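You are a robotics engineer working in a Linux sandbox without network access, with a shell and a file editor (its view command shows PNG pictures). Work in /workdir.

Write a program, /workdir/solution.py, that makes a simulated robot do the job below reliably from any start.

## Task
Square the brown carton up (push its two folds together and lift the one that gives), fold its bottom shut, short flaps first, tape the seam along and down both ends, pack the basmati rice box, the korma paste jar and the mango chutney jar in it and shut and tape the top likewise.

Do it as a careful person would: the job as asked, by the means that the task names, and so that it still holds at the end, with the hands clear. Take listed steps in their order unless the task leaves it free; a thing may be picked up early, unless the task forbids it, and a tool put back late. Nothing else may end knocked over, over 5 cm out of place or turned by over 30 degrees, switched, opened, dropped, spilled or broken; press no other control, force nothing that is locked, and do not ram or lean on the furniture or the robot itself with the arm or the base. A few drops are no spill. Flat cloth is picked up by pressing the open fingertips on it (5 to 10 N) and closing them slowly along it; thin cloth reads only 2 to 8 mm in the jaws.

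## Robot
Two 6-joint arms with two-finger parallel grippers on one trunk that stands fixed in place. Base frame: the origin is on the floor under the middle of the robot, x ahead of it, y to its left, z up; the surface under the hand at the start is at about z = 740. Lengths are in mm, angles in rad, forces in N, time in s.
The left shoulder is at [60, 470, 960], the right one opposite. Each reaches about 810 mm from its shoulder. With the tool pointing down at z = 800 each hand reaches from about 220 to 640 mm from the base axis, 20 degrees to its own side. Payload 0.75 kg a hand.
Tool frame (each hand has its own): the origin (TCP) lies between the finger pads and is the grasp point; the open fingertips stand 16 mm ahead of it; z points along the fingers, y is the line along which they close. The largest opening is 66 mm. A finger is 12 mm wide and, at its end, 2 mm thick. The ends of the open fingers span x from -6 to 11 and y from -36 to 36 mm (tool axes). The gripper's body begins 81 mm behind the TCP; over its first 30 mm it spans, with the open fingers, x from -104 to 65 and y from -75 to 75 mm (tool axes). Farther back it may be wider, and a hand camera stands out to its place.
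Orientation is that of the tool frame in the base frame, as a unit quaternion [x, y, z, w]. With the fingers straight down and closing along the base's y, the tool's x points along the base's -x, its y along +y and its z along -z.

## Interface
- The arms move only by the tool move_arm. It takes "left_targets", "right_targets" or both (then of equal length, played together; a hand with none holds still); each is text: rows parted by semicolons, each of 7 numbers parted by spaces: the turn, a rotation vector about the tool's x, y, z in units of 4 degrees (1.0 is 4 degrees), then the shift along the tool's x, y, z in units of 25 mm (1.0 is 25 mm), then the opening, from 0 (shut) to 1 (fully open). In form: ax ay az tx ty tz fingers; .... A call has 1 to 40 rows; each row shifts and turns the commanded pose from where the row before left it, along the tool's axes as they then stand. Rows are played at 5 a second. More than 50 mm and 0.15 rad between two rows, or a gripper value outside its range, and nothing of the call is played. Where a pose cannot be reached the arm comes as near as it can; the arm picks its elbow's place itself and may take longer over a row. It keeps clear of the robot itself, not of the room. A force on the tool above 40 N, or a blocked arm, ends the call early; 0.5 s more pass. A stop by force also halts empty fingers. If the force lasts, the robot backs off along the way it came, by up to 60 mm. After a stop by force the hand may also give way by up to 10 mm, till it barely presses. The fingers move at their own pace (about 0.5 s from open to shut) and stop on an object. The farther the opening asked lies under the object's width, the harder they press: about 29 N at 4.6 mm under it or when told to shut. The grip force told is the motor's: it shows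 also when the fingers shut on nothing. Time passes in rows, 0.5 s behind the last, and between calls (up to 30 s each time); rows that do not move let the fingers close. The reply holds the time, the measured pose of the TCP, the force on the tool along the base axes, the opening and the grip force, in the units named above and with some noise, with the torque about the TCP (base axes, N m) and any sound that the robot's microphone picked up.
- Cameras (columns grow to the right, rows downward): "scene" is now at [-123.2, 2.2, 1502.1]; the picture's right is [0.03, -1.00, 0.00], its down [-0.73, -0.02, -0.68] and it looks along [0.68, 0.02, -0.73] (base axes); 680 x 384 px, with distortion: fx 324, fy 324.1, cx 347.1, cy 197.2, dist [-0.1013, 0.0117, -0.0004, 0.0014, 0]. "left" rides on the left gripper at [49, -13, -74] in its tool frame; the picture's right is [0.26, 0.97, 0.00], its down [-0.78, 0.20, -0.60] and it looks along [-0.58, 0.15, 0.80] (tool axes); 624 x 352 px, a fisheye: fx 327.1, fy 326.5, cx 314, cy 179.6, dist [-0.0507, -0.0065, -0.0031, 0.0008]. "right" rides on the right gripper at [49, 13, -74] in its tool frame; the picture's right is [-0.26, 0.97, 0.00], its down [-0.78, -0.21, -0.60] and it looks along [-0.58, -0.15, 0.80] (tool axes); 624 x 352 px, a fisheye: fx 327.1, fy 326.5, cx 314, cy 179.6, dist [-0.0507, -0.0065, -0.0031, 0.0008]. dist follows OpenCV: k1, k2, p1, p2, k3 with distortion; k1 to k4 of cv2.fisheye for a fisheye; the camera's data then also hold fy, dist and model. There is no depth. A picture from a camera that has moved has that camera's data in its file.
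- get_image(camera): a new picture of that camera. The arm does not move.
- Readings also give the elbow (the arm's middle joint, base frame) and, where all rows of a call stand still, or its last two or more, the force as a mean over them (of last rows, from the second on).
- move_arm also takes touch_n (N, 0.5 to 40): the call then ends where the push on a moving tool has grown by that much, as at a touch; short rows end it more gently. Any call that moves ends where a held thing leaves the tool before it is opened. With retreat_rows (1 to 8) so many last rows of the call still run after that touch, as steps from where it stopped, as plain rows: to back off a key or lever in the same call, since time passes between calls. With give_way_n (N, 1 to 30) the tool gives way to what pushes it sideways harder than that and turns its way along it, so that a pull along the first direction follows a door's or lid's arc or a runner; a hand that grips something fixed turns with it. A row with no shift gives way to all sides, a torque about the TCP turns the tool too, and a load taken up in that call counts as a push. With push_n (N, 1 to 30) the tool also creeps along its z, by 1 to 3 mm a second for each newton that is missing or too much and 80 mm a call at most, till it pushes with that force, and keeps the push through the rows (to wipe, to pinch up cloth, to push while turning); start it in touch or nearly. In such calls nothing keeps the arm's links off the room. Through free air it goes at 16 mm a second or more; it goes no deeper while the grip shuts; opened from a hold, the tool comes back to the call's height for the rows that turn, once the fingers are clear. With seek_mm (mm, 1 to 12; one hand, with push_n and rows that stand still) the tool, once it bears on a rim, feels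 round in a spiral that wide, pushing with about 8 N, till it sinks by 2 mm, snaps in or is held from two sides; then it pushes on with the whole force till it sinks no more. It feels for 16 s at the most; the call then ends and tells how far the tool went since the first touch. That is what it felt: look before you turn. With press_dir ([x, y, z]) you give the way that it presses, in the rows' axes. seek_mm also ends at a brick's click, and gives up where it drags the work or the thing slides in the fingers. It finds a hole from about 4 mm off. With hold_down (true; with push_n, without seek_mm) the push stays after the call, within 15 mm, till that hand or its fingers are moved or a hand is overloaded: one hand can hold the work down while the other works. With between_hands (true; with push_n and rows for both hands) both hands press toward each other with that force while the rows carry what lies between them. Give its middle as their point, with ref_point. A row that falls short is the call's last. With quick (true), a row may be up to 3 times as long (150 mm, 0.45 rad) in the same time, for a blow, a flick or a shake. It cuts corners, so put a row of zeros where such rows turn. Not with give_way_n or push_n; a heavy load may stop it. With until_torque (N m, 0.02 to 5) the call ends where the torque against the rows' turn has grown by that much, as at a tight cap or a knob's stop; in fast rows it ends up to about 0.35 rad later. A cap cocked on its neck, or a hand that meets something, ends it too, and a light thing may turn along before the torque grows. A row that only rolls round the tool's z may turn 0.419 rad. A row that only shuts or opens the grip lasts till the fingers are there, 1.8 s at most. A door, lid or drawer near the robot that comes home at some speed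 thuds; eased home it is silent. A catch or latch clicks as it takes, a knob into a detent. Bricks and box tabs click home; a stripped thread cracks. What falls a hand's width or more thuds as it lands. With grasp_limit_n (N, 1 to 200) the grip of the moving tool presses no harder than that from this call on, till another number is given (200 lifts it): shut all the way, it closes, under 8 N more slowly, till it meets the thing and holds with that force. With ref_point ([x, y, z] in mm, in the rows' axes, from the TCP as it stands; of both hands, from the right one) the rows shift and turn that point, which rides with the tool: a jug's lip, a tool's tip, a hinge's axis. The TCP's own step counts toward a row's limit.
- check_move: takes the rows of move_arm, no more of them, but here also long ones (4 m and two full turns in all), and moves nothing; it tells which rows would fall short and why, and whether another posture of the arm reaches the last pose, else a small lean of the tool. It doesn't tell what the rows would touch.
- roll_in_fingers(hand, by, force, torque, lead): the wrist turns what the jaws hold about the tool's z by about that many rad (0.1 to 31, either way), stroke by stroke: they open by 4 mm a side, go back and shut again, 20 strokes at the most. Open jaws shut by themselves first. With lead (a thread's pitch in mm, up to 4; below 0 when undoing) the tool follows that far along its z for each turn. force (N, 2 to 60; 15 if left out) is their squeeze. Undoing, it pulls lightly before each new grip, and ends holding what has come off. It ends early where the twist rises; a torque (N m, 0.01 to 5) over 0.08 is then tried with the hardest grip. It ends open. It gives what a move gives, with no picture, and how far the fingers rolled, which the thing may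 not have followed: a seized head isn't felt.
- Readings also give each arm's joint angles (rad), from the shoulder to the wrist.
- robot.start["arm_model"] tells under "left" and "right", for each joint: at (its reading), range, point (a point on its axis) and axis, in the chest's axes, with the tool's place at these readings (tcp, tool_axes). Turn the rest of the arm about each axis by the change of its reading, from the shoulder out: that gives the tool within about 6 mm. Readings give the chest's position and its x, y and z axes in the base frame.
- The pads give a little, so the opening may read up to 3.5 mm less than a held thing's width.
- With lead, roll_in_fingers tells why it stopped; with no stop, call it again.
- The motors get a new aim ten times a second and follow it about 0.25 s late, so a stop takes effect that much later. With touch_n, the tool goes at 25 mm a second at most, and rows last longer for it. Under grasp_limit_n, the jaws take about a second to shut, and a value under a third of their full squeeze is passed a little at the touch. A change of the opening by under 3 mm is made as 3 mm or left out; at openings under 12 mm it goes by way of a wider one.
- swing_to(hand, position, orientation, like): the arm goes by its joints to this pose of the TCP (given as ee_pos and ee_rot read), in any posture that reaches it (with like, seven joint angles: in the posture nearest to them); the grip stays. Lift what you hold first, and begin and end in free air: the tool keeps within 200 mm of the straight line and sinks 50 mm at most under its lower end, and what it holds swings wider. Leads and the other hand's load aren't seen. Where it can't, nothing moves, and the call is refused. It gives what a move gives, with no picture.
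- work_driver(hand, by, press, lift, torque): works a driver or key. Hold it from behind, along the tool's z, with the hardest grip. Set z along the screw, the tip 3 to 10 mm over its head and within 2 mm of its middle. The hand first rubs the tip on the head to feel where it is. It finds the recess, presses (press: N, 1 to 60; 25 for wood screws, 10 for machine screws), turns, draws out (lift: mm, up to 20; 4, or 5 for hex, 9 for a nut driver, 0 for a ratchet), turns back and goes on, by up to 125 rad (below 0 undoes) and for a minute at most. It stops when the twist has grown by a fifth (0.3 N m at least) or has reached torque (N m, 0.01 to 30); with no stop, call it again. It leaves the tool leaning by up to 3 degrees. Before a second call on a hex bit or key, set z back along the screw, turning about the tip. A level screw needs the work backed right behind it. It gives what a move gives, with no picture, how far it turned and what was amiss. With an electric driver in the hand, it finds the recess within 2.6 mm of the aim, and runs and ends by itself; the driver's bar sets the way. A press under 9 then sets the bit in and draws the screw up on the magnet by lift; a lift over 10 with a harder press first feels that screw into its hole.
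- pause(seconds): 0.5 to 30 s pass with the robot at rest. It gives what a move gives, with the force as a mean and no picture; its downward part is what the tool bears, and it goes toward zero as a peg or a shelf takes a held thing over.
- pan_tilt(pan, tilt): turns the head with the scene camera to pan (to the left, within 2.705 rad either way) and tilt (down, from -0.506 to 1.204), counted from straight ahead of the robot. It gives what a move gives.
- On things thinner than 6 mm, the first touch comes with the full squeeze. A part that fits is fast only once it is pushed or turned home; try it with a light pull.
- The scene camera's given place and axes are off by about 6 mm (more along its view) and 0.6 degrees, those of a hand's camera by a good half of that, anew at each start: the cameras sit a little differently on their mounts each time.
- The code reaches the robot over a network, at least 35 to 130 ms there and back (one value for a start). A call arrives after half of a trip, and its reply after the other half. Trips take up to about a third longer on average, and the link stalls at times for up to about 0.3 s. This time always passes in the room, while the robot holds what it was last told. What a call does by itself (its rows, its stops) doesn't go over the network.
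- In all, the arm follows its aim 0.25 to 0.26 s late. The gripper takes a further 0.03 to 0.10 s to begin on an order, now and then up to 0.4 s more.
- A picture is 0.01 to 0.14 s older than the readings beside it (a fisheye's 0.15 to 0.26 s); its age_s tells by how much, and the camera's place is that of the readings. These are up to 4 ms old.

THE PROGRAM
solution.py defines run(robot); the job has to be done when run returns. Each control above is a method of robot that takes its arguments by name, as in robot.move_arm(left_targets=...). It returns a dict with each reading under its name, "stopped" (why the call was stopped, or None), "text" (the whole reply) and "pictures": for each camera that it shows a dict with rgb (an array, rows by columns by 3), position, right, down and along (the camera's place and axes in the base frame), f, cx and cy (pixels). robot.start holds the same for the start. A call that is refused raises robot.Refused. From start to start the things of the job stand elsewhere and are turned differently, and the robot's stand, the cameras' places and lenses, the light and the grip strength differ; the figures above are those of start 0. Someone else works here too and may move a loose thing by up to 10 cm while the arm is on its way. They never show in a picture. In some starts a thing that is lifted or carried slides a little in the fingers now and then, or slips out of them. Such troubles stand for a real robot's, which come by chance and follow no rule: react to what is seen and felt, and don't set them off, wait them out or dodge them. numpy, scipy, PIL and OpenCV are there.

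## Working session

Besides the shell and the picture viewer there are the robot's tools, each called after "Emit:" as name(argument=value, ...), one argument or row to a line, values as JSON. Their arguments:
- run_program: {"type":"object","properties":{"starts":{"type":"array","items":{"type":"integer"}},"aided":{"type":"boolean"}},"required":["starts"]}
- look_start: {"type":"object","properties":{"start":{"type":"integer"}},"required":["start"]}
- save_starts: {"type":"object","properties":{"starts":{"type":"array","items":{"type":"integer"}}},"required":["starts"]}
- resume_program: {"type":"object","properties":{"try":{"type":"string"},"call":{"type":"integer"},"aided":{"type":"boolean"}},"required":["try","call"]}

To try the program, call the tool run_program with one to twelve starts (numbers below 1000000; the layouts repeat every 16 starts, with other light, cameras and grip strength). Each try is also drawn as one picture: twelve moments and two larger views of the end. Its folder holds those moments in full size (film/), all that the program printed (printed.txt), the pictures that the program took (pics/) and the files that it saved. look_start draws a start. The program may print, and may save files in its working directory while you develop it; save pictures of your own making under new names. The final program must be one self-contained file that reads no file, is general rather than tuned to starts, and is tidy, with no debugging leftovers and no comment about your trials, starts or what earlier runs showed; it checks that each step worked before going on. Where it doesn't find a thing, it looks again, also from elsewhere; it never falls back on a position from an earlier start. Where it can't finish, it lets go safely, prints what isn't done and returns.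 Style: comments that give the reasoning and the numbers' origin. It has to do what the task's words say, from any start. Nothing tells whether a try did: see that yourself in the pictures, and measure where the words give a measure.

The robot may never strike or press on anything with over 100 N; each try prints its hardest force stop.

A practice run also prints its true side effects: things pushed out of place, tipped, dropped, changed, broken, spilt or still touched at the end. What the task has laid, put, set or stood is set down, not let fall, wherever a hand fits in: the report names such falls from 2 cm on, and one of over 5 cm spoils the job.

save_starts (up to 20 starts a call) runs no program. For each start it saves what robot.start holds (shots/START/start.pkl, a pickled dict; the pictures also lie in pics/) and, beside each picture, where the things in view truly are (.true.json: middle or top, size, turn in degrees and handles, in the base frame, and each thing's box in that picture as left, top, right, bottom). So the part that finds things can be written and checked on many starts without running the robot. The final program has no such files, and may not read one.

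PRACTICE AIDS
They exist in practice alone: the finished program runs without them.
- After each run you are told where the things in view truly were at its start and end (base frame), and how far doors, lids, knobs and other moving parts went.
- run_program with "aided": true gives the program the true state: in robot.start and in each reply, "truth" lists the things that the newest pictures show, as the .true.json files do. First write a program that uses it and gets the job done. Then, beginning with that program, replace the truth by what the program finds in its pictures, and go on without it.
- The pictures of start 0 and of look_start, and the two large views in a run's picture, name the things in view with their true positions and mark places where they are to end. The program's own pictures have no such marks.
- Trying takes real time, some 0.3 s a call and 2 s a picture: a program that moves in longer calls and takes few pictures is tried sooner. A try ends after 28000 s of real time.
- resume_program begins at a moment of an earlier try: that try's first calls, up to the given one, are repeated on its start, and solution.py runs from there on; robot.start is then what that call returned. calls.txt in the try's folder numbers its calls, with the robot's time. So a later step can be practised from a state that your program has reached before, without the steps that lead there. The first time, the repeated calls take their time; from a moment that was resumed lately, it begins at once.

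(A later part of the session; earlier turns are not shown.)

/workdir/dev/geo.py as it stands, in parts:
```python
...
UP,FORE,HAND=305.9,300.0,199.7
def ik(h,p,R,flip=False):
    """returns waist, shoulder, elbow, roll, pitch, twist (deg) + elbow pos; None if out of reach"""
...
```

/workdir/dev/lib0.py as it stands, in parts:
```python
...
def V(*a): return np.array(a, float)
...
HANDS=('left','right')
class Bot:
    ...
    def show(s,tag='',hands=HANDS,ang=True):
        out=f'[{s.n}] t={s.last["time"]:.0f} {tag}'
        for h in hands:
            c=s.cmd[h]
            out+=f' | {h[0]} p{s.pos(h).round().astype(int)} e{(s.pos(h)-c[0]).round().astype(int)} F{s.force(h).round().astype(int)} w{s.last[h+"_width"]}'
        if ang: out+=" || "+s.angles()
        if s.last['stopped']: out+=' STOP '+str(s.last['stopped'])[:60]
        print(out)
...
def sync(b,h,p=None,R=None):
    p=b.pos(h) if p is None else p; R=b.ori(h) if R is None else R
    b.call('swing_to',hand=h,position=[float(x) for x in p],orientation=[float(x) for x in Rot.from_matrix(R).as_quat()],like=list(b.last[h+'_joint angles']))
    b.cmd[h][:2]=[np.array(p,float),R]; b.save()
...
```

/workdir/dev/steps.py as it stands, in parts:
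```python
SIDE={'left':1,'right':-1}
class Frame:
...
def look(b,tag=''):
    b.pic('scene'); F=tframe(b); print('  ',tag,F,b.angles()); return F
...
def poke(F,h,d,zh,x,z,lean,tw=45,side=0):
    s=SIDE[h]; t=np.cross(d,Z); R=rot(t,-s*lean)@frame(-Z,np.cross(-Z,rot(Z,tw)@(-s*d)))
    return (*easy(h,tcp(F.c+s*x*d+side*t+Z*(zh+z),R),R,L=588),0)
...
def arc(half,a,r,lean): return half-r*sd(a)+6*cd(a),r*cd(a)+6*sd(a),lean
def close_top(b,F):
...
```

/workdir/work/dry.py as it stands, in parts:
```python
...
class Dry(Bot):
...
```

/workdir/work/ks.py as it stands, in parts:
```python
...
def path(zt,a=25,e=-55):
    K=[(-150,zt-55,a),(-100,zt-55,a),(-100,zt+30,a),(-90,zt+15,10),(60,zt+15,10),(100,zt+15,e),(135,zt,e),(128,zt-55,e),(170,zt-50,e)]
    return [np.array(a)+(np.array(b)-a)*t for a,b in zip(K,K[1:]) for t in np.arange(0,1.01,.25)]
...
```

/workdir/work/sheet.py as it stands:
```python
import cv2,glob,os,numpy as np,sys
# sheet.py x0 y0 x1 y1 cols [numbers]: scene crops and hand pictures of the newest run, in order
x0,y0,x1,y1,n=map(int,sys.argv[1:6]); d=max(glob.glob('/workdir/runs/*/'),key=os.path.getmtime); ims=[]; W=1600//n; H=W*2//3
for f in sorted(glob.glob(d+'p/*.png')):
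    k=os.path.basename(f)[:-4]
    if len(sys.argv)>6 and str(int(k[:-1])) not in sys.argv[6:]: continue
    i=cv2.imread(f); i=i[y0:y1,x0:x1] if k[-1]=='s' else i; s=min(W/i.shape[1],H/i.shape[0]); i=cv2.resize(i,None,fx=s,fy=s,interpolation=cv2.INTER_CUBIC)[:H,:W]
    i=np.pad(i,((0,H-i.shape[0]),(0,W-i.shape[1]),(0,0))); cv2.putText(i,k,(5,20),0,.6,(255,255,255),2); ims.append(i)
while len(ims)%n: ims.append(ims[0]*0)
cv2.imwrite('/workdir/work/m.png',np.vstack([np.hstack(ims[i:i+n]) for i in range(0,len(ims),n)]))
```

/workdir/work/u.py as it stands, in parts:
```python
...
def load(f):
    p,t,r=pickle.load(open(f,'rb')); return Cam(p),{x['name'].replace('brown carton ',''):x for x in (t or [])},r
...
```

```bash
cd /workdir && cat dev/steps.py
```

```text
SIDE={'left':1,'right':-1}
class Frame:
    def __init__(s,c,psi): s.c=V(c[0],c[1],0); s.psi=psi; s.u=V(-sd(psi),cd(psi),0); s.w=V(cd(psi),sd(psi),0)
    def at(s,u,w,z): return s.c+s.u*u+s.w*w+Z*z
    def __repr__(s): return f'c{s.c[:2]} psi{s.psi:.1f}'
def tframe(b,near=45):
    T=b.T; l=np.array(T['left wall']['centre']); r=np.array(T['right wall']['centre']); d=l-r
    psi=np.degrees(np.arctan2(-d[0],d[1])); psi=(psi-near+90)%180-90+near
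    t=T['inside']; p2=(t['yaw']+90-near+90)%180-90+near
    if 'left wall' in b.fresh and 'right wall' in b.fresh: return Frame((l+r)/2,psi)
    return Frame(t['top'],p2)
def look(b,tag=''):
    b.pic('scene'); F=tframe(b); print('  ',tag,F,b.angles()); return F
def pick_twist(h,p,R,want,flip=False):
    return min((R,R@rot(Z,180)),key=lambda Q:abs(ik(h,p,Q,flip)[0][5]-want))
def gotos(b,floor=800,flip={},**goals):
    P={h:jposes(h,[qnow(b,h),ik(h,np.asarray(g[0],float),g[1],flip.get(h,False))[0]],g[2] if len(g)>2 else b.cmd[h][2]) for h,g in goals.items()}
    n=max(map(len,P.values())); return b.play({h:p+p[-1:]*(n-len(p)) for h,p in P.items()},check=False)
def easy(h,p,R,axis=None,L=578):
    S=V(60,470*SIDE[h],960)
    if axis is None: axis=np.cross(-R[:,2],S-p)
    far=lambda Q:np.linalg.norm(p-HAND*Q[:,2]-S)
    for a in range(0,60):
        Q=min((rot(axis,a)@R,rot(axis,-a)@R),key=far)
        if far(Q)<=L: break
    return p,Q
def both(f): return {h:f(h,SIDE[h]) for h in HANDS}
def square(b,W):
    T=b.T; b.pic('scene'); th=T['left wall']['now']; C0=V(352,-50,0)
    for h in ('right','left'):
        f=T[h+' bottom flap']; a=unit(np.array(f['axis'])*[1,1,0]); G=np.array(f['pivot'])+62*Z
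        R=pick_twist(h,G,frame(-Z,np.cross(Z,a)),60)
        gotos(b,**{h:(G+45*Z,R,.6)}); b.move(**{h:(G,)},step=10,hold=1); b.move(**{h:(None,None,0)},hold=4)
        if h=='right': b.move(right=(C0-110*Y+G[2]*Z,),step=10,hold=1); b.pic('scene')
    b.show('pinched'); F=tframe(b,0); th=T['left wall']['now']+F.psi; R0={h:b.cmd[h][1] for h in HANDS}; z=b.cmd['left'][0][2]
    def go(psi,shear):
        G=Frame(C0+(W.c-C0)*psi/W.psi,psi); b.move(**both(lambda h,s:(G.at(110*s,0,z),rot(Z,psi+shear-th)@R0[h])),turn=4,step=12,hold=1); b.show((psi,shear))
    go(0,90); go(0,135); go(W.psi/2,135-W.psi/2); go(W.psi,92)
    b.move(**both(lambda h,s:(None,None,.6)),hold=3); b.move(**both(lambda h,s:easy(h,b.cmd[h][0]+45*Z,b.cmd[h][1],b.cmd[h][1][:,1])),step=12,hold=1)
def short_pose(b,F,h,zh,a,out=0,up=0,r=58):
    s=SIDE[h]; L=25 if s>0 else 10; R=frame(-Z*cd(L)-s*F.u*sd(L),F.u*np.sign(F.u@b.cmd[h][1][:,1])); R=R if s>0 else rot(F.u,-18)@R
    return tcp(F.at(s*(110-r*sd(a)+5*cd(a)+out),0,zh+r*cd(a)+5*sd(a)+up),R),R,0
def fold_short(b,F,zh,top=125):
    for k in (dict(a=0,out=25,up=40),dict(a=0,out=25)): b.move(**both(lambda h,s:short_pose(b,F,h,zh,**k)),hold=1)
    for a in list(range(20,top,20))+[top]: b.move(**both(lambda h,s:short_pose(b,F,h,zh,a)),step=8)
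    b.show('short')
    b.move(**both(lambda h,s:short_pose(b,F,h,zh,90,0,70)),step=10,hold=1)
def crease(b,F,h,zh):
    s=SIDE[h]; R=frame(-Z,F.u*np.sign(F.u@b.cmd[h][1][:,1]))
    P=lambda op,d,gap:(*easy(h,F.at(s*(113.5+gap-op/2),0,zh+16-d),R,F.u,585),op/66)
    b.move(**{h:P(58,-60,10)},hold=1)
    for k in ((58,0,10),(58,35,10),(45,45,6),(30,48,3),(12,48,2)): b.move(**{h:P(*k)},step=8,hold=2)
    b.show('crease',[h])
    b.move(**{h:P(58,40,10)},step=8,hold=2); b.move(**{h:P(58,-60,10)},step=15)
def long_pose(F,h,zh,a,out=0,up=0,r=60,u0=10):
    s=SIDE[h]; lean=s*unit(F.u+F.w*.8); R=frame(-Z*cd(30)-lean*sd(30),np.cross(Z,lean))
    if R[:,0]@lean>0: R=R@rot(Z,180)
    return tcp(F.at(s*u0,s*(75-r*sd(a)+6*cd(a)+out),zh+r*cd(a)+6*sd(a)+up),R),R,0
def fold_long(b,F,zh):
    gotos(b,**both(lambda h,s:long_pose(F,h,zh,0,25,50))); b.move(**both(lambda h,s:long_pose(F,h,zh,0,25)),hold=1)
    for a in (0,20,40,60,75,90,100): b.move(**both(lambda h,s:long_pose(F,h,zh,a)),step=8)
    b.show('long'); b.pic('scene'); b.call('pause',seconds=10); b.save()
    b.move(**both(lambda h,s:long_pose(F,h,zh,50,0,30)),step=10); b.move(**both(lambda h,s:long_pose(F,h,zh,0,0,50)))

def leaning(d,deg,y=None):
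    R=frame(-Z*cd(deg)-d*sd(deg),np.cross(Z,d) if y is None else y)
    return R@rot(Z,180) if R[:,0]@d>0 else R
AL=45
RO=rot(Y,-AL)@V(186,41,0)
def gun_pose(F,u,z,phi,w=0,sag=0):
    gx=-Z*cd(phi)+F.u*sd(phi); R=frame(F.w,np.cross(F.w,gx))@rot(Y,AL)
    return F.at(u,w,z)-R@RO,R
def true_roller(b,F):
    g=b.T['red tape gun']; C=np.array(g['centre']); d=np.array(g['handles'][0])-C
    e=unit(-d); gz=unit(-F.w+e*(e@F.w)); gx=rot(gz,-10.36)@e; gy=np.cross(gz,gx)
    return C+138*gx-55*gy
def calib(b,F):
    b.pic('scene'); RO[:]=b.ori('right').T@(true_roller(b,F)-b.pos('right')); b.mem['RO']=RO.copy(); print('RO',rot(Y,AL)@RO)
def gun_true(b,F):
    g=b.T['red tape gun']; C=np.array(g['centre']); d=np.array(g['handles'][0])-C
    ang=np.degrees(np.arctan2(-(d@F.u),d[2]))+np.degrees(np.arctan2(17,93))
    gx=-Z*cd(ang)+F.u*sd(ang); gy=-Z*sd(ang)-F.u*cd(ang); r=C+138*gx-55*gy-F.c; t=b.T['inside']
    print('      phi %.0f roller u%.0f w%.0f z%.0f (C w%.0f H w%.0f)'%(ang,r@F.u,r@F.w-(d@F.w)*138/93,r[2],(C-F.c)@F.w,(C+d-F.c)@F.w),'' if 'red tape gun' in b.fresh else 'OLD','box',(np.array(t['top'])-F.c)@np.column_stack([F.u,F.w,Z]),t['yaw']+90)
GUNPTS=[rot(Y,-AL)@x for x in [V(186,43,0),V(201,58,29),V(201,58,-29),V(201,15,29),V(201,15,-29),V(-102,0,0),V(86,-78,29),V(86,-78,-29),V(140,-24,29),V(32,-24,29)]]
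def settle(b,h,goal=None,tol=2.5,tries=3,mask=None,gain=1.0):
    goal=b.cmd[h][0].copy() if goal is None else goal
    for _ in range(tries):
        e=goal-b.pos(h)
        if mask is not None: e=e-mask*(e@mask)
        if np.linalg.norm(e)<tol: break
        rel(b,h,gain*e,step=8,hold=1)
def roller(b,F): return (b.pos('right')+b.ori('right')@RO-F.c)@np.column_stack([F.u,F.w,Z])
def hold_seam(b,F,zt):
    R=leaning(F.u,30)@rot(Z,180)
    gotos(b,left=(tcp(F.at(72,0,zt+75),R),R,1)); settle(b,'left',mask=Z)
    b.move(left=(b.cmd['left'][0]-82*Z,),step=8,hold=1); b.move(left=(None,None,.66),hold=2)
def take_gun(b,F):
    gotos(b,right=(V(420,-450,1000),DOWN,1)); b.pic('right')
    g=b.T['red tape gun']; Rz=rot(Z,g['yaw']); H=np.array(g['handles'][0]); G=H+Rz@V(46,4,-1); R=Rz@rot(Z,180)@DOWN@rot(Y,45)
    gotos(b,right=(G+60*Z,R,.8)); settle(b,'right',mask=Z); rel(b,'right',-60*Z,step=10,hold=1)
    b.move(right=(None,None,0),hold=4); b.show('gun',['right'],0); b.mem['gun']=(b.pos('right'),R); rel(b,'right',[0,0,200],step=12,hold=1)
class Roll:
    def __init__(s,b,F): s.b=b; s.F=F; s.off=b.mem.setdefault('off',V(0,0,0)); RO[:]=b.mem.get('RO',RO)
    def go(s,u,z,phi,pic=True,**k):
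        b,F,off=s.b,s.F,s.off
        b.move(right=gun_pose(F,u+off[0],z+off[2],phi,w=off[1],sag=0),**k); s.say((u,z,phi),pic)
        return V(u,0,z)-roller(b,F)
    def say(s,tag,pic=True):
        b,F=s.b,s.F
        if pic: b.pic('scene'); print(b.n,tag,'read',roller(b,F),b.force('right').round(),b.last['right_width'],end=''); gun_true(b,F)
    def push(s,du,dz=0,dphi=0,d=-Z,n=3,dw=0,step=5):
        b,F=s.b,s.F; p,R,_=b.cmd['right']; Q=rot(F.w,dphi)@R; q=p+R@RO+F.u*du+Z*dz+F.w*dw-Q@RO; p0=b.pos('right')
        r=b.move(right=(q,Q),step=step,turn=3,push_n=n,press_dir=[float(x) for x in R.T@d]); s.say(('push',du,dz,dphi))
def hold_side(b,F,zt):
    rel(b,'left',45*Z,step=12); R=leaning(F.w,45)@rot(Z,180)
    b.move(left=(tcp(F.at(45,52,zt+35),R),R,1),step=10,hold=1); settle(b,'left',mask=Z); rel(b,'left',-42*Z,step=8,hold=1)

def nudge(b,F,du=0,dw=0,dz=0,dphi=0,push=None,step=5,hold=0,yaw=0,N=4,turn=3):
    p,R,_=b.cmd['right']; Q=rot(Z,yaw)@rot(F.w,dphi)@R; q=p+R@RO+F.u*du+Z*dz+F.w*dw-Q@RO
    k=dict(push_n=N,press_dir=[float(x) for x in (rot(F.w,dphi/2)@R).T@unit(push)]) if push is not None else {}
    b.move(right=(q,Q),step=step,turn=turn,hold=hold,**k)
    if push is not None: b.cmd['right'][0]=b.pos('right')+8*unit(push); b.save()
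def place(b,F,u,z,tries=2):
    for _ in range(tries):
        e=V(u,0,z)-roller(b,F)
        if np.linalg.norm(e)>3: nudge(b,F,*e,step=8,hold=1)
def tape1(b,F,zt):
    say=Roll(b,F).say
    p,R=gun_pose(F,-185,zt-20,25); jmove(b,'right',ik('right',p,R)[0],pts=GUNPTS,hold=1,floor=790); calib(b,F)
    place(b,F,-150,zt-52); say('start')
    nudge(b,F,du=-88-roller(b,F)[0],hold=1); say('wall')
    for _ in range(12):
        r=roller(b,F); say('up',False)
        if r[2]>zt+8: break
        nudge(b,F,dz=min(30,zt+14-r[2]),dw=-.5*r[1],step=4)
    say('over'); nudge(b,F,dphi=-15); nudge(b,F,dz=-10,push=-Z,step=3); say('down')
    for u in (-104,-45,15):
        r=roller(b,F); nudge(b,F,du=u-r[0],dw=-.7*r[1],push=-Z,step=6); say(u)
def tape2(b,F,zt):
    say=Roll(b,F).say
    for u in (65,108):
        r=roller(b,F); nudge(b,F,du=u-r[0],dw=-.7*r[1],push=-Z,step=6); say(u)
    nudge(b,F,dz=22,du=10,hold=1); say('lift'); nudge(b,F,du=128-roller(b,F)[0],dphi=-40,hold=1); say('turned')
    nudge(b,F,dphi=-25,dz=zt-20-roller(b,F)[2],hold=1); say('placed')
    nudge(b,F,du=-10,push=-F.u,step=3); say('wall')
    for z in (-35,-50,-68): r=roller(b,F); nudge(b,F,dz=zt+z-r[2],dw=-.5*r[1],push=-F.u,step=4); say(z)
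    nudge(b,F,du=25,hold=1); say('off')
    for k in range(4):
        b.move(right=(b.cmd['right'][0]+16*Z,rot(F.w,8)@b.cmd['right'][1]),turn=3,hold=1); say('away')
    b.move(right=(b.cmd['right'][0]+70*Z-40*F.u,rot(F.w,25)@b.cmd['right'][1]),turn=3,hold=1)

def replace(b,W,zh):
    """pinch both long flaps and put the carton at W"""
    F=look(b,'replace'); z=zh+58
    def pose(F,h,s,up,g):
        R=frame(-Z*cd(20)-s*F.u*sd(20),F.w*np.sign(F.w@b.cmd[h][1][:,1]))
        return F.at(s*85,s*76.5,z+up),R,g
    gotos(b,**both(lambda h,s:pose(F,h,s,50,.6))); b.move(**both(lambda h,s:pose(F,h,s,0,.6)),step=10,hold=1)
    b.move(**both(lambda h,s:(None,None,0)),hold=4); G=F
    for _ in range(2):
        F=look(b,'pinched'); G=Frame(G.c+W.c-F.c,G.psi+W.psi-F.psi); b.move(**both(lambda h,s:pose(G,h,s,0,0)),step=8,turn=3,hold=1)
    b.move(**both(lambda h,s:(None,None,.6)),hold=3); b.move(**both(lambda h,s:(b.cmd[h][0]+50*Z,)),step=12,hold=1)
def poke_pose(F,h,zh,u,z,lean):
    s=SIDE[h]; x=rot(Z,45)@(-s*F.u); R=rot(F.w,-s*lean)@frame(-Z,np.cross(-Z,x))
    return (*easy(h,tcp(F.at(s*u,0,zh+z),R),R,L=585),0)
def fold_short2(b,F,zh):
    gotos(b,**both(lambda h,s:poke_pose(F,h,zh,140,100,10)))
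    for k in ((140,50,10),(75,45,20),(62,0,20),(72,-28,12),(103,-35,0),(75,-20,10),(75,95,15)):
        b.move(**both(lambda h,s:poke_pose(F,h,zh,*k)),step=8,turn=4,hold=2 if k[0]==103 else 0); b.pic('scene'); b.show(k); print('      ',tframe(b))
def fold_short2(b,F,zh):
    arc=lambda a,r,lean:(110-r*sd(a)+6*cd(a),r*cd(a)+6*sd(a),lean)
    gotos(b,**both(lambda h,s:poke_pose(F,h,zh,140,105,15)))
    go=lambda k,hold=0:b.move(**both(lambda h,s:poke_pose(F,h,zh,*k)),step=8,turn=4,hold=hold)
    go((140,64,20))
    for k in ((20,64,20),(45,62,20),(70,60,20),(95,58,20),(120,55,14),(145,50,6),(165,46,0),(190,46,0)):
        go(arc(*k),2 if k[0]==190 else 0)
        if k[0] in (45,95,145,190): b.pic('scene'); b.show(k); print('      ',tframe(b))
    for k in (arc(150,46,4),arc(115,50,12),(65,30,15),(75,95,15)): go(k)
def flip_pose(F,h,z,lean,th,gap=0,g=0):
    s=SIDE[h]; R=rot(F.w,-th-(20 if s<0 else 0))@frame(-s*F.w,s*F.u)
    R=R@rot(Y,lean*np.sign(R[2,0])*-1)
    return tcp(F.at(0,s*(78.5+gap),z),R),R,g
def put_gun(b):
    p,R=b.mem['gun']; jmove(b,'right',ik('right',p+200*Z,R)[0],pts=GUNPTS,hold=1,floor=790)
    b.move(right=(p+30*Z,),step=12,hold=1); settle(b,'right',mask=Z); rel(b,'right',-28*Z,step=5,hold=1); b.show('gun down',['right'])
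    b.move(right=(None,None,.8),hold=3); rel(b,'right',80*Z,step=12)
def tilt_of(b):
    T=b.T; d=np.array(T['inside']['top']); c=(np.array(T['left wall']['centre'])+T['right wall']['centre'])/2; e=np.array(T['left wall']['centre'])-T['right wall']['centre']
    print('      mid',c,'up',unit(d-c).round(2)*100,'u',unit(e).round(2)*100,'fresh' if {'inside','left wall','right wall'}<=set(b.fresh) else b.fresh)
def flip(b,F):
    P=lambda *a:both(lambda h,s:flip_pose(F,h,*a))
    b.move(right=(None,None,0)); swing(b,'right',*flip_pose(F,'right',960,15,0,50)[:2],True); gotos(b,left=flip_pose(F,'left',985,25,0,40)); b.move(**P(860,25,0,25),step=15,hold=1)
    for h in HANDS: settle(b,h,flip_pose(F,h,852,25,0,15)[0])
    off={h:b.cmd[h][0]-flip_pose(F,h,852,25,0,15)[0] for h in HANDS}; print(off,b.n)
    def go(*a,**k):
        G=P(*a); b.move(**{h:(G[h][0]+off[h],*G[h][1:]) for h in HANDS},**k); b.pic('scene'); b.show(a,ang=False); tilt_of(b)
    sq=dict(push_n=9,between_hands=True)
    go(852,25,0,-5,step=5,hold=10,**sq)
    go(900,25,0,-5,step=5,**sq); go(945,0,0,-5,turn=3,**sq)
    for th in (60,120,180): go(945,0,th,-5,turn=6,**sq)
    go(860,28,180,-5,step=8,turn=3,**sq); go(800,28,180,-5,step=5,hold=2,**sq)
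    go(804,28,180,50,step=8); go(950,28,180,80,step=15)
def pinch_pose(F,w,z,pitch,beta=-30,u=0,flip=False):
    a=F.w*cd(pitch)-Z*sd(pitch); R=frame(a,np.cross(F.u,a))@rot(Y,beta)
    return F.at(u,w,z),R@rot(Z,180) if flip else R
def splay_pose(F,h,d,half,zh,a,r=56,inn=0,up=0,lean=12):
    s=SIDE[h]; R=leaning(s*d,lean); p=tcp(F.c+s*d*(half+r*sd(a)-(5+inn)*cd(a))+Z*(zh+r*cd(a)+(5+inn)*sd(a)+up),R)
    return p,R
def steer(b,W,zh):
    F=look(b,'steer'); z=zh+62; tw={}
    def pose(F,h,s,up,g):
        p=F.at(110*s,0,z+up); R=frame(-Z,F.u)
        if h not in tw: tw[h]=min((0,180),key=lambda t:abs(ik(h,*easy(h,p,R@rot(Z,t)))[0][5]-30))
        return (*easy(h,p,R@rot(Z,tw[h]),F.u,588),g)
    gotos(b,**both(lambda h,s:pose(F,h,s,50,.6))); b.move(**both(lambda h,s:pose(F,h,s,0,.6)),step=10,hold=1)
    b.move(**both(lambda h,s:(None,None,0)),hold=4); G=F; b.show('pinched')
    for _ in range(2):
        F=look(b,'pinched'); G=Frame(G.c+W.c-F.c,G.psi+W.psi-F.psi); b.move(**both(lambda h,s:pose(G,h,s,0,0)),step=8,turn=3,hold=1)
    b.move(**both(lambda h,s:(None,None,.6)),hold=3); b.move(**both(lambda h,s:pose(G,h,s,50,.6)),step=12,hold=1)
def poke(F,h,d,zh,x,z,lean,tw=45,side=0):
    s=SIDE[h]; t=np.cross(d,Z); R=rot(t,-s*lean)@frame(-Z,np.cross(-Z,rot(Z,tw)@(-s*d)))
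    return (*easy(h,tcp(F.c+s*x*d+side*t+Z*(zh+z),R),R,L=588),0)
def splay(b,F,d,half,zh,top,tw,lean=14):
    def P(a,inn=5,up=0,r=54): return both(lambda h,s:poke(F,h,d,zh,half+r*sd(a)-inn*cd(a),r*cd(a)+inn*sd(a)+up,lean,tw[h]))
    b.move(**both(lambda h,s:(b.cmd[h][0]+s*60*Y,))); gotos(b,**P(0,-50,60)); b.move(**P(0,16,50)); b.move(**P(0,16),step=12,hold=1); b.pic('scene'); b.show('in')
    for a in np.linspace(15,top,5): b.move(**P(a),step=8,hold=int(a==top))
    b.pic('scene'); b.show(a); print('     ',tframe(b))
    for a in (top-25,40): b.move(**P(a,12),step=10)
    b.move(**P(0,5,55),step=15)
def pick(b,name,R,z=797):
    t=b.T[name]; G=V(*t['centre'][:2],z); gotos(b,left=(G+150*Z,R,1)); b.pic('left')
    b.move(left=(G+45*Z,),step=15,hold=1); settle(b,'left',mask=Z); b.pic('left'); rel(b,'left',[0,0,z-b.pos('left')[2]],step=8,hold=1)
    b.move(left=(None,None,0),hold=4); b.show(name,['left'],0); b.pic('left'); zg=b.pos('left')[2]
    b.move(left=easy('left',G+200*Z,R,L=590),step=15,hold=1); b.pic('scene'); print('   ',b.T[name]['centre'],b.T[name].get('tilt'),b.pos('left')); return zg
def put(b,name,p,R,floor=747,zg=797):
    p=V(p[0],p[1],zg+floor-740)
    gotos(b,left=easy('left',p+190*Z,R,L=585)); b.move(left=easy('left',p+75*Z,R,L=590),step=12,hold=1); settle(b,'left',mask=Z); b.pic('scene'); b.pic('left'); b.show('over',['left'])
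    b.move(left=(b.cmd['left'][0]+Z*(p[2]-2-b.pos('left')[2]),easy('left',p,R,L=592)[1]),step=6,hold=2); b.show('down',['left'])
    b.move(left=(None,None,(b.last['left_width']+10)/66),hold=3); b.move(left=easy('left',b.cmd['left'][0]+150*Z,b.cmd['left'][1],L=590),step=12); b.pic('scene')
    F=tframe(b); t=b.T[name]; print('   ',F,(np.array(t['centre'])-F.c)@np.column_stack([F.u,F.w,Z]),t['yaw'],t.get('tilt'),name in b.fresh)
def arc(half,a,r,lean): return half-r*sd(a)+6*cd(a),r*cd(a)+6*sd(a),lean
def close_top(b,F):
    def S(h,a,r,lean,out=0,up=0,side=0):
        x,z,_=arc(110,a,r,lean); return poke(F,h,F.u,841,x+out,z+up,lean,45,side)
    def both2(l,r=None,**k): b.move(left=S('left',*l,side=20),right=S('right',*(r or l)),step=8,turn=4,**k)
    def say(t): b.pic('scene'); b.show(t); print('     ',tframe(b))
    b.move(left=(b.cmd['left'][0]+V(-30,50,40),)); gotos(b,**both(lambda h,s:S(h,-55,64,20,20,75))); b.move(**both(lambda h,s:S(h,-55,64,20,15)),step=15,hold=1); say('out')
    for k in ((-30,64,20),(-5,64,20),(20,64,20),(45,62,20),(70,60,20),(95,58,20)): both2(k)
    say(95)
    for k in ((120,55,14),(145,50,6),(165,46,0),(190,46,0)): both2((105,58,25),k,hold=2*(k[0]==190))
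    say(190)
    for k in ((150,46,4),(115,50,12),(80,50,15,0,20),(80,50,15,10,85)): b.move(right=S('right',*k),step=8,turn=4)
    say('A free'); print('A free',b.n)
    L=lambda h,a,**k:long_pose(F,h,845,a,u0=35,**k)
    gotos(b,right=L('right',-55,out=20,up=85)); b.move(right=L('right',-55,out=15),step=15,hold=1)
    for a in (-30,-5,20,45,70,90,105): b.move(right=L('right',a),step=8)
    say('long 1')
    rel(b,'left',100*Z,step=12); say('B free')
    gotos(b,left=L('left',-55,out=20,up=85)); b.move(left=L('left',-55,out=15),step=15,hold=1)
    for a in (-30,-5,20,45,70,90,105): b.move(left=L('left',a),step=8)
    say('long 2')
    b.move(**both(lambda h,s:L(h,50,up=30)),step=10); b.move(**both(lambda h,s:L(h,0,up=50))); say('free')
```

Emit:
resume_program(
  try="078_start10",
  call=355,
  aided=true,
)

```text
start 10: the program ran to its end; ended at 532 s after 3 calls; force stops 0; side effects: none; picture: runs/079_start10/film.png
truly, at the start (base frame, mm): brown carton middle [445.0, -55.0, 742.0], turned -90.0 degrees; basmati rice box middle [572.0, 280.0, 773.0], turned 40.0 degrees; brown carton inside top [400.0, -55.0, 818.0], turned -90.0 degrees; korma paste jar middle [610.0, 165.0, 773.0], turned 123.0 degrees; mango chutney jar middle [447.0, 241.0, 773.0], turned -113.0 degrees; brown carton left bottom flap middle [360.0, -20.0, 748.0], turned to 0.0 degrees (shut 90.0, open 0.0); brown carton front bottom flap middle [356.0, -55.0, 742.0], turned to 0.0 degrees (shut 90.0, open 0.0); lid middle [447.0, 241.0, 802.0], turned -113.0 degrees; brown carton left wall middle [445.0, -20.0, 748.0], turned to 2.0 degrees (shut 90.0, open 0.0); brown carton back bottom flap middle [356.0, -205.0, 751.0], turned to 0.0 degrees (shut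 90.0, open 0.0); brown carton back wall middle [445.0, -205.0, 751.0], turned to 178.0 degrees (shut 90.0, open 0.0); brown carton left top flap middle [530.0, -20.0, 748.0], turned to 0.0 degrees (shut 90.0, open 0.0); brown carton front top flap middle [534.0, -55.0, 742.0], turned to 0.0 degrees (shut 90.0, open 0.0); gold star middle [445.0, 395.0, 777.0], turned -90.0 degrees; brown carton back top flap middle [534.0, -205.0, 751.0], turned to 0.0 degrees (shut 90.0, open 0.0); wooden bead middle [380.0, 456.0, 752.0], turned 90.0 degrees
truly, at the end (base frame, mm): brown carton middle [384.0, 18.0, 795.0], turned -35.0 degrees; basmati rice box middle [290.0, -10.0, 781.0], turned -125.0 degrees; brown carton inside top [341.0, -44.0, 749.0], turned -35.0 degrees; korma paste jar middle [326.0, -84.0, 776.0], turned -156.0 degrees; mango chutney jar middle [365.0, -20.0, 778.0], turned 154.0 degrees; brown carton left top flap middle [231.0, 29.0, 872.0], turned to -34.1 degrees (shut 90.0, open 0.0); brown carton right top flap middle [448.0, -121.0, 874.0], turned to -29.6 degrees (shut 90.0, open 0.0); brown carton left wall middle [250.0, 19.0, 794.0], turned to 88.6 degrees (shut 90.0, open 0.0); brown carton right wall middle [433.0, -110.0, 794.0], turned to 88.6 degrees (shut 90.0, open 0.0); brown carton front top flap middle [395.0, 33.0, 879.0], turned to -30.9 degrees (shut 90.0, open 0.0); brown carton back top flap middle [289.0, -124.0, 877.0], turned to -24.7 degrees (shut 90.0, open 0.0); brown carton left bottom flap middle [282.0, -2.0, 747.0], turned to 89.6 degrees (shut 90.0, open 0.0); lid middle [364.0, -21.0, 807.0], turned 154.0 degrees; lid middle [326.0, -84.0, 806.0], turned -156.0 degrees; brown carton right bottom flap middle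 [402.0, -88.0, 747.0], turned to 89.7 degrees (shut 90.0, open 0.0); carton leaflet middle [732.0, -130.0, 873.0], turned -90.0 degrees
truly, parts that move: brown carton left bottom flap turns from 90 (shut) to 0 (open) degrees: 0 at the start, 0 to 89.6 on the way, 89.6 at the end; brown carton front bottom flap turns from 90 (shut) to 0 (open) degrees: 0 at the start, 0 to 88.9 on the way, 88.9 at the end; brown carton left wall turns from 90 (shut) to 0 (open) degrees: 2 at the start, 2 to 88.6 on the way, 88.6 at the end; brown carton back bottom flap turns from 90 (shut) to 0 (open) degrees: 0 at the start, 0 to 89 on the way, 89 at the end; brown carton back wall turns from 90 (shut) to 0 (open) degrees: 178 at the start, 91.3 to 178 on the way, 91.4 at the end; brown carton left top flap turns from 90 (shut) to 0 (open) degrees: 0 at the start, -34.1 to 0 on the way, -34.1 at the end; brown carton front top flap turns from 90 (shut) to 0 (open) degrees: 0 at the start, -31 to 0 on the way, -30.9 at the end; brown carton back top flap turns from 90 (shut) to 0 (open) degrees: 0 at the start, -24.7 to 0 on the way, -24.7 at the end
```

```bash
cd /workdir && ./lg; cat runs/079*/printed.txt | tail -20; cat mk; head -5 solution.py; tail -20 solution.py
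```

```text
    c[341.5 -45.5] psi54.8 btf=-25 ftf=-31 ltf=-34 rtf=-30
    >> right hand out of reach, approached as far as the arm can: row 8 (row 8: the arm is stretched; short by 3.0 mm and 0.0 rad)
Traceback (most recent call last):
  File "solution.py", line 468, in run
    try: _run(robot)
         ~~~~^^^^^^^
  File "solution.py", line 463, in run
    b=Bot(robot); F=look(b); close_top(b,F); print(b.n)
                             ~~~~~~~~~^^^^^
  File "solution.py", line 446, in close_top
    b.move(left=(b.cmd['left'][0]+V(-30,50,40),)); gotos(b,**both(lambda h,s:S(h,-55,64,20,20,75))); b.move(**both(lambda h,s:S(h,-55,64,20,15)),step=15,hold=1); say('out')
                                                   ~~~~~^^^^^^^^^^^^^^^^^^^^^^^^^^^^^^^^^^^^^^^^^^^
  File "solution.py", line 217, in gotos
    n=max(map(len,P.values())); return b.play({h:p+p[-1:]*(n-len(p)) for h,p in P.items()},check=False)
                                       ~~~~~~^^^^^^^^^^^^^^^^^^^^^^^^^^^^^^^^^^^^^^^^^^^^^^^^^^^^^^^^^^
  File "solution.py", line 60, in play
    s.save(); raise RuntimeError('fell short')
              ^^^^^^^^^^^^^^^^^^^^^^^^^^^^^^^^
RuntimeError: fell short
#!/bin/bash
# mk exp.py [run call]
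cd /workdir
if [ -n "$2" ]; then r=$(basename $(ls -d runs/$2* | head -1)); echo "RESUME=('$r',$3)" > solution.py; else echo "RESUME=None" > solution.py; fi
cat ${LIB:-dev/lib0.py dev/geo.py dev/steps.py} $1 >> solution.py
cat >> solution.py <<'EOT'
_run=run
def run(robot):
    import sys,traceback
    old=sys.stdout; sys.stdout=open('log.txt','w',buffering=1)
    try: _run(robot)
    except Exception: traceback.print_exc(file=sys.stdout)
    sys.stdout=old
EOT
python3 -m py_compile solution.py
RESUME=('078_start10',355)
import numpy as np, os, json, pickle, cv2, re
from scipy.spatial.transform import Rotation as Rot
np.set_printoptions(precision=1, suppress=True, linewidth=200)
def V(*a): return np.array(a, float)
    for k in ((150,46,4),(115,50,12),(80,50,15,0,20),(80,50,15,10,85)): b.move(right=S('right',*k),step=8,turn=4)
    say('A free'); print('A free',b.n)
    L=lambda h,a,**k:long_pose(F,h,845,a,u0=35,**k)
    gotos(b,right=L('right',-55,out=20,up=85)); b.move(right=L('right',-55,out=15),step=15,hold=1)
    for a in (-30,-5,20,45,70,90,105): b.move(right=L('right',a),step=8)
    say('long 1')
    rel(b,'left',100*Z,step=12); say('B free')
    gotos(b,left=L('left',-55,out=20,up=85)); b.move(left=L('left',-55,out=15),step=15,hold=1)
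    for a in (-30,-5,20,45,70,90,105): b.move(left=L('left',a),step=8)
    say('long 2')
    b.move(**both(lambda h,s:L(h,50,up=30)),step=10); b.move(**both(lambda h,s:L(h,0,up=50))); say('free')
def run(robot):
    b=Bot(robot); F=look(b); close_top(b,F); print(b.n)
_run=run
def run(robot):
    import sys,traceback
    old=sys.stdout; sys.stdout=open('log.txt','w',buffering=1)
    try: _run(robot)
    except Exception: traceback.print_exc(file=sys.stdout)
    sys.stdout=old
```

```bash
cd /workdir && cat work/dry.py work/u.py; python3 - <<'E'
import sys; sys.path.insert(0,'work')
from u import *
import pickle
s=pickle.load(open('runs/078_start10/state/355.pkl','rb'))
for h in HANDS:
    p,R,g=s['cmd'][h]; print(h,p,ik(h,p,R)[0],np.linalg.norm(p-HAND*R[:,2]-V(60,470*SIDE[h],960)), np.degrees(s['last'][h+'_joint angles']))
E
```

```text
"""kinematic dry run of dev/e.py: the arms go exactly where told, the truth stays as given"""
import sys
exec(open('/workdir/work/u.py').read())
class Dry(Bot):
    def __init__(s,run,call):
        s.__dict__.update(pickle.load(open(glob.glob(f'/workdir/runs/{run}*/state/{call}.pkl')[0],'rb'))); s.fresh=[]
    def save(s): pass
    def pic(s,c): s.n+=1
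    def call(s,name,**k): s.n+=1; return dict(stopped=None,text='')
    def play(s,plans,check=True,**k):
        for h,p in plans.items():
            bad=limits(h,[s.cmd[h]]+p,s.last[h+'_joint angles'][5]<0)
            if bad and check: raise RuntimeError(f'{h} path: {bad}')
            s.cmd[h]=list(p[-1]); q=ik(h,*p[-1][:2],s.last[h+'_joint angles'][5]<0)[0]
            s.last[h+'_ee_pos']=p[-1][0].copy(); s.last[h+'_ee_rot']=Rot.from_matrix(p[-1][1]).as_quat(); s.last[h+'_joint angles']=readings(h,q)
        s.n+=1; return dict(stopped=None,text='')
import sys,pickle,glob
RESUME=None
exec(open('/workdir/dev/lib0.py').read()); exec(open('/workdir/dev/geo.py').read())
def load(f):
    p,t,r=pickle.load(open(f,'rb')); return Cam(p),{x['name'].replace('brown carton ',''):x for x in (t or [])},r
def ortho(c,o,ex,ey,xr,yr,s):
    xs=np.arange(xr[0],xr[1],1/s); ys=np.arange(yr[1],yr[0],-1/s)
    P=o+xs[None,:,None]*ex+ys[:,None,None]*ey; uv=c.proj(P).astype(np.float32)
    im=cv2.remap(c.rgb[...,::-1],uv[...,0],uv[...,1],cv2.INTER_CUBIC).copy()
    return im
def grid(im,xr,yr,s,d=20):
    for x in range(int(np.ceil(xr[0]/d))*d,int(xr[1]),d):
        u=int((x-xr[0])*s); cv2.line(im,(u,0),(u,im.shape[0]),(255,255,0),1) if 0 else None; cv2.putText(im,str(x),(u-10,12),0,.4,(255,255,0),1)
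        for y in range(int(np.ceil(yr[0]/d))*d,int(yr[1]),d):
            v=int((yr[1]-y)*s); cv2.circle(im,(u,v),1,(255,255,0),-1); cv2.putText(im,str(y),(2,v+4),0,.4,(255,255,0),1)
    return im
exec(open('/workdir/dev/steps.py').read())
left [365.8 -22.  960.3] [-58.1  45.7  38.2  -0.   89.1  66.9] 589.3571754548033 [ 58.2  48.2   0.   37.4   0.1  90.5 -66.8]
right [ 380. -330. 1020.] [23.6 -1.5 99.5 -0.  82.  23.6] 435.2517547351189 [22.5  3.   0.  92.9  0.5 86.4 22.2]
```

```bash
cd /workdir && cat runs/079*/calls.txt | tail -3 | cut -c1-1500; python3 - <<'E'
import sys; sys.path.insert(0,'work')
from dry import *
b=Dry('078',355); F=Frame((341.5,-45.5),54.8)
x,z,_=arc(110,-55,64,20)
for h in HANDS:
    p,R,_=poke(F,h,F.u,841,x+20,z+75,20,45,0); print(h,p,R[:,2],ik(h,p,R)[0],np.linalg.norm(p-HAND*R[:,2]-V(60,470*SIDE[h],960)))
E
```

```text
356 528.2 s get_image
357 529.4 s move_arm
358 531.8 s move_arm
left [185.1  64.8 962.8] [ 0.3 -0.2 -0.9] [-79.3   5.8 104.   16.6  56.6  83.4] 418.2429602632848
right [ 497.9 -155.8  962.8] [-0.2  0.2 -0.9] [29.  45.4 40.2 18.7 99.8 22. ] 586.77156456556
```

```bash
cd /workdir && cat > dev/e.py <<'E'
def run(robot):
    b=Bot(robot); F=look(b); b.show('start'); sync(b,'right'); sync(b,'left'); b.show('sync'); close_top(b,F); print(b.n)
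E
./mk dev/e.py 078 355
```

```text
(no output)
```

Emit:
resume_program(
  try="078_start10",
  call=355,
  aided=true,
)

```text
start 10: the program ran to its end; ended at 600 s after 50 calls; force stops 1, the hardest at 40 N; side effects: none; picture: runs/080_start10/film.png
truly, at the start (base frame, mm): brown carton middle [445.0, -55.0, 742.0], turned -90.0 degrees; basmati rice box middle [572.0, 280.0, 773.0], turned 40.0 degrees; brown carton inside top [400.0, -55.0, 818.0], turned -90.0 degrees; korma paste jar middle [610.0, 165.0, 773.0], turned 123.0 degrees; mango chutney jar middle [447.0, 241.0, 773.0], turned -113.0 degrees; brown carton left bottom flap middle [360.0, -20.0, 748.0], turned to 0.0 degrees (shut 90.0, open 0.0); brown carton front bottom flap middle [356.0, -55.0, 742.0], turned to 0.0 degrees (shut 90.0, open 0.0); lid middle [447.0, 241.0, 802.0], turned -113.0 degrees; brown carton left wall middle [445.0, -20.0, 748.0], turned to 2.0 degrees (shut 90.0, open 0.0); brown carton back bottom flap middle [356.0, -205.0, 751.0], turned to 0.0 degrees (shut 90.0, open 0.0); brown carton back wall middle [445.0, -205.0, 751.0], turned to 178.0 degrees (shut 90.0, open 0.0); brown carton left top flap middle [530.0, -20.0, 748.0], turned to 0.0 degrees (shut 90.0, open 0.0); brown carton front top flap middle [534.0, -55.0, 742.0], turned to 0.0 degrees (shut 90.0, open 0.0); gold star middle [445.0, 395.0, 777.0], turned -90.0 degrees; brown carton back top flap middle [534.0, -205.0, 751.0], turned to 0.0 degrees (shut 90.0, open 0.0); wooden bead middle [380.0, 456.0, 752.0], turned 90.0 degrees
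truly, at the end (base frame, mm): brown carton middle [381.0, 45.0, 795.0], turned -22.0 degrees; basmati rice box middle [296.0, -3.0, 781.0], turned -112.0 degrees; korma paste jar middle [347.0, -67.0, 776.0], turned -143.0 degrees; mango chutney jar middle [371.0, 5.0, 778.0], turned 168.0 degrees; brown carton front top flap middle [370.0, 19.0, 872.0], turned to 46.0 degrees (shut 90.0, open 0.0); brown carton back top flap middle [338.0, -71.0, 866.0], turned to 53.1 degrees (shut 90.0, open 0.0); brown carton left top flap middle [285.0, 1.0, 842.0], turned to 87.8 degrees (shut 90.0, open 0.0); lid middle [370.0, 4.0, 807.0], turned 168.0 degrees; brown carton right top flap middle [422.0, -55.0, 842.0], turned to 88.1 degrees (shut 90.0, open 0.0); lid middle [347.0, -67.0, 806.0], turned -143.0 degrees; brown carton back wall middle [327.0, -98.0, 792.0], turned to 91.4 degrees (shut 90.0, open 0.0); brown carton left wall middle [250.0, 15.0, 794.0], turned to 88.6 degrees (shut 90.0, open 0.0); brown carton front bottom flap middle [367.0, 11.0, 743.0], turned to 89.0 degrees (shut 90.0, open 0.0); brown carton right wall middle [458.0, -68.0, 794.0], turned to 88.6 degrees (shut 90.0, open 0.0); brown carton left bottom flap middle [286.0, 3.0, 747.0], turned to 89.6 degrees (shut 90.0, open 0.0); brown carton back bottom flap middle [341.0, -62.0, 742.0], turned to 89.0 degrees (shut 90.0, open 0.0)
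truly, parts that move: brown carton left bottom flap turns from 90 (shut) to 0 (open) degrees: 0 at the start, 0 to 89.6 on the way, 89.6 at the end; brown carton front bottom flap turns from 90 (shut) to 0 (open) degrees: 0 at the start, 0 to 89 on the way, 89 at the end; brown carton left wall turns from 90 (shut) to 0 (open) degrees: 2 at the start, 2 to 88.7 on the way, 88.6 at the end; brown carton back bottom flap turns from 90 (shut) to 0 (open) degrees: 0 at the start, 0 to 89 on the way, 89 at the end; brown carton back wall turns from 90 (shut) to 0 (open) degrees: 178 at the start, 91.3 to 178 on the way, 91.4 at the end; brown carton left top flap turns from 90 (shut) to 0 (open) degrees: 0 at the start, -34.1 to 109.2 on the way, 87.8 at the end; brown carton front top flap turns from 90 (shut) to 0 (open) degrees: 0 at the start, -30.9 to 90.3 on the way, 46 at the end; brown carton back top flap turns from 90 (shut) to 0 (open) degrees: 0 at the start, -24.7 to 90.3 on the way, 53.1 at the end
```

```bash
cd /workdir && ./lg; python3 work/sheet.py 130 150 460 384 5
```

```text
    c[341.5 -45.5] psi54.8 btf=-25 ftf=-31 ltf=-34 rtf=-30
[356] t=528 start | l p[363 -20 940] e[ -3   2 -21] F[ 1 -3 -6] w53.6 | r p[ 397 -329 1026] e[17  1  6] F[ 3  1 -6] w65.9 || btf=-25 ftf=-31 ltf=-34 rtf=-30
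[358] t=530 sync | l p[362 -19 934] e[-1  1 -6] F[-6 10 -2] w53.6 | r p[ 397 -328 1025] e[ 0  0 -1] F[2 1 4] w65.9 || btf=-25 ftf=-31 ltf=-34 rtf=-30
[362] t=535 out | l p[188  62 886] e[-1  1 -2] F[ 0 -1  4] w0.0 | r p[ 494 -155  883] e[ 0 -2 -5] F[3 1 4] w0.0 || btf=-25 ftf=-31 ltf=-34 rtf=-30
      c[341.5 -45.5] psi54.8
[369] t=544 95 | l p[302   6 854] e[-5  2 -3] F[-5  8  6] w0.0 | r p[399 -87 858] e[11 -9  1] F[5 0 7] w0.0 || btf=-25 ftf=-31 ltf=95 rtf=96
      c[342.5 -44. ] psi55.0
[374] t=549 190 | l p[303   6 840] e[-1  1 -7] F[ 3 -8  1] w0.0 | r p[410 -94 809] e[-23  16  -2] F[-16  -7   8] w0.0 || ftf=-31 ltf=109 rtf=153
      c[343. -44.] psi55.2
[379] t=557 A free | l p[303   6 839] e[-2  1 -7] F[ 3 -6  3] w0.0 | r p[400 -90 932] e[ -4  -1 -24] F[ 0  0 -6] w0.0 || btf=-25 ftf=-31 ltf=109 rtf=86
      c[341. -44.] psi55.0
A free 379
[389] t=572 long 1 | l p[313  13 838] e[ 8  8 -8] F[ 1 -1  1] w0.0 | r p[374 -83 866] e[10  3 17] F[ 6  4 10] w0.0 || btf=89 ftf=-31 ltf=109 rtf=90
      c[354.  -26.5] psi68.2
[391] t=575 B free | l p[309  12 927] e[  4   7 -19] F[ 2 -1 -7] w0.0 | r p[374 -83 865] e[10  3 16] F[ 5  4 10] w0.0 || btf=90 ftf=-31 ltf=90 rtf=90
      c[354.  -26.5] psi68.2
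[402] t=596 long 2 | l p[339   3 860] e[20  8 11] F[ 1  5 18] w0.0 | r p[374 -83 865] e[10  3 16] F[6 4 9] w0.0 || btf=90 ftf=90 ltf=90 rtf=90
      c[354.  -26.5] psi68.2
[405] t=600 free | l p[362  53 949] e[  5   5 -20] F[ 1 -3 -5] w0.0 | r p[ 327 -139  966] e[ 2  1 -3] F[ 7  7 -1] w0.0 || btf=53 ftf=46 ltf=88 rtf=88
      c[354.  -26.5] psi68.2
405
```

View /workdir/work/m.png

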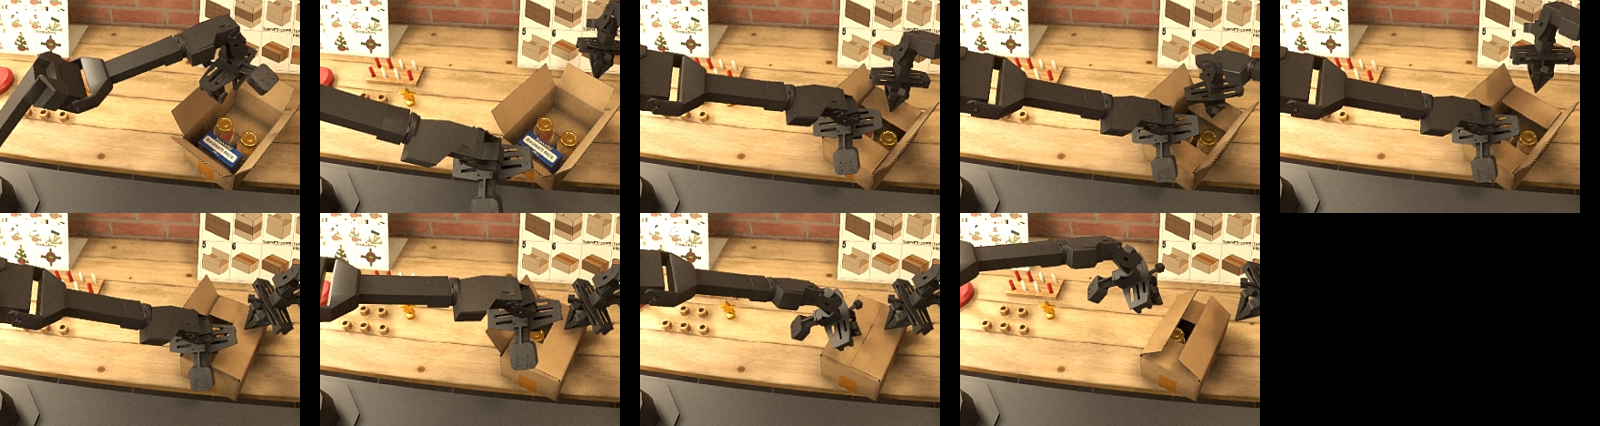

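```bash
cd /workdir && cat runs/080*/printed.txt | tail; grep -n -i "stop" runs/080*/log.txt; cat runs/080*/calls.txt | tail -30
```

```text
376 552.3 s move_arm
377 554.2 s move_arm
378 556.6 s move_arm
379 556.7 s get_image
380 560.1 s move_arm
381 562.1 s move_arm
382 563.6 s move_arm
383 565.0 s move_arm
384 566.4 s move_arm
385 567.8 s move_arm
386 569.1 s move_arm
387 570.7 s move_arm
388 572.5 s move_arm
389 572.5 s get_image
390 574.9 s move_arm
391 575.0 s get_image
392 583.8 s move_arm
393 585.2 s move_arm
394 587.1 s move_arm
395 588.7 s move_arm
396 590.1 s move_arm
397 591.5 s move_arm
398 592.9 s move_arm
399 594.2 s move_arm
400 595.4 s move_arm
401 596.4 s move_arm
402 596.4 s get_image
403 598.8 s move_arm
404 599.8 s move_arm
405 599.9 s get_image
```

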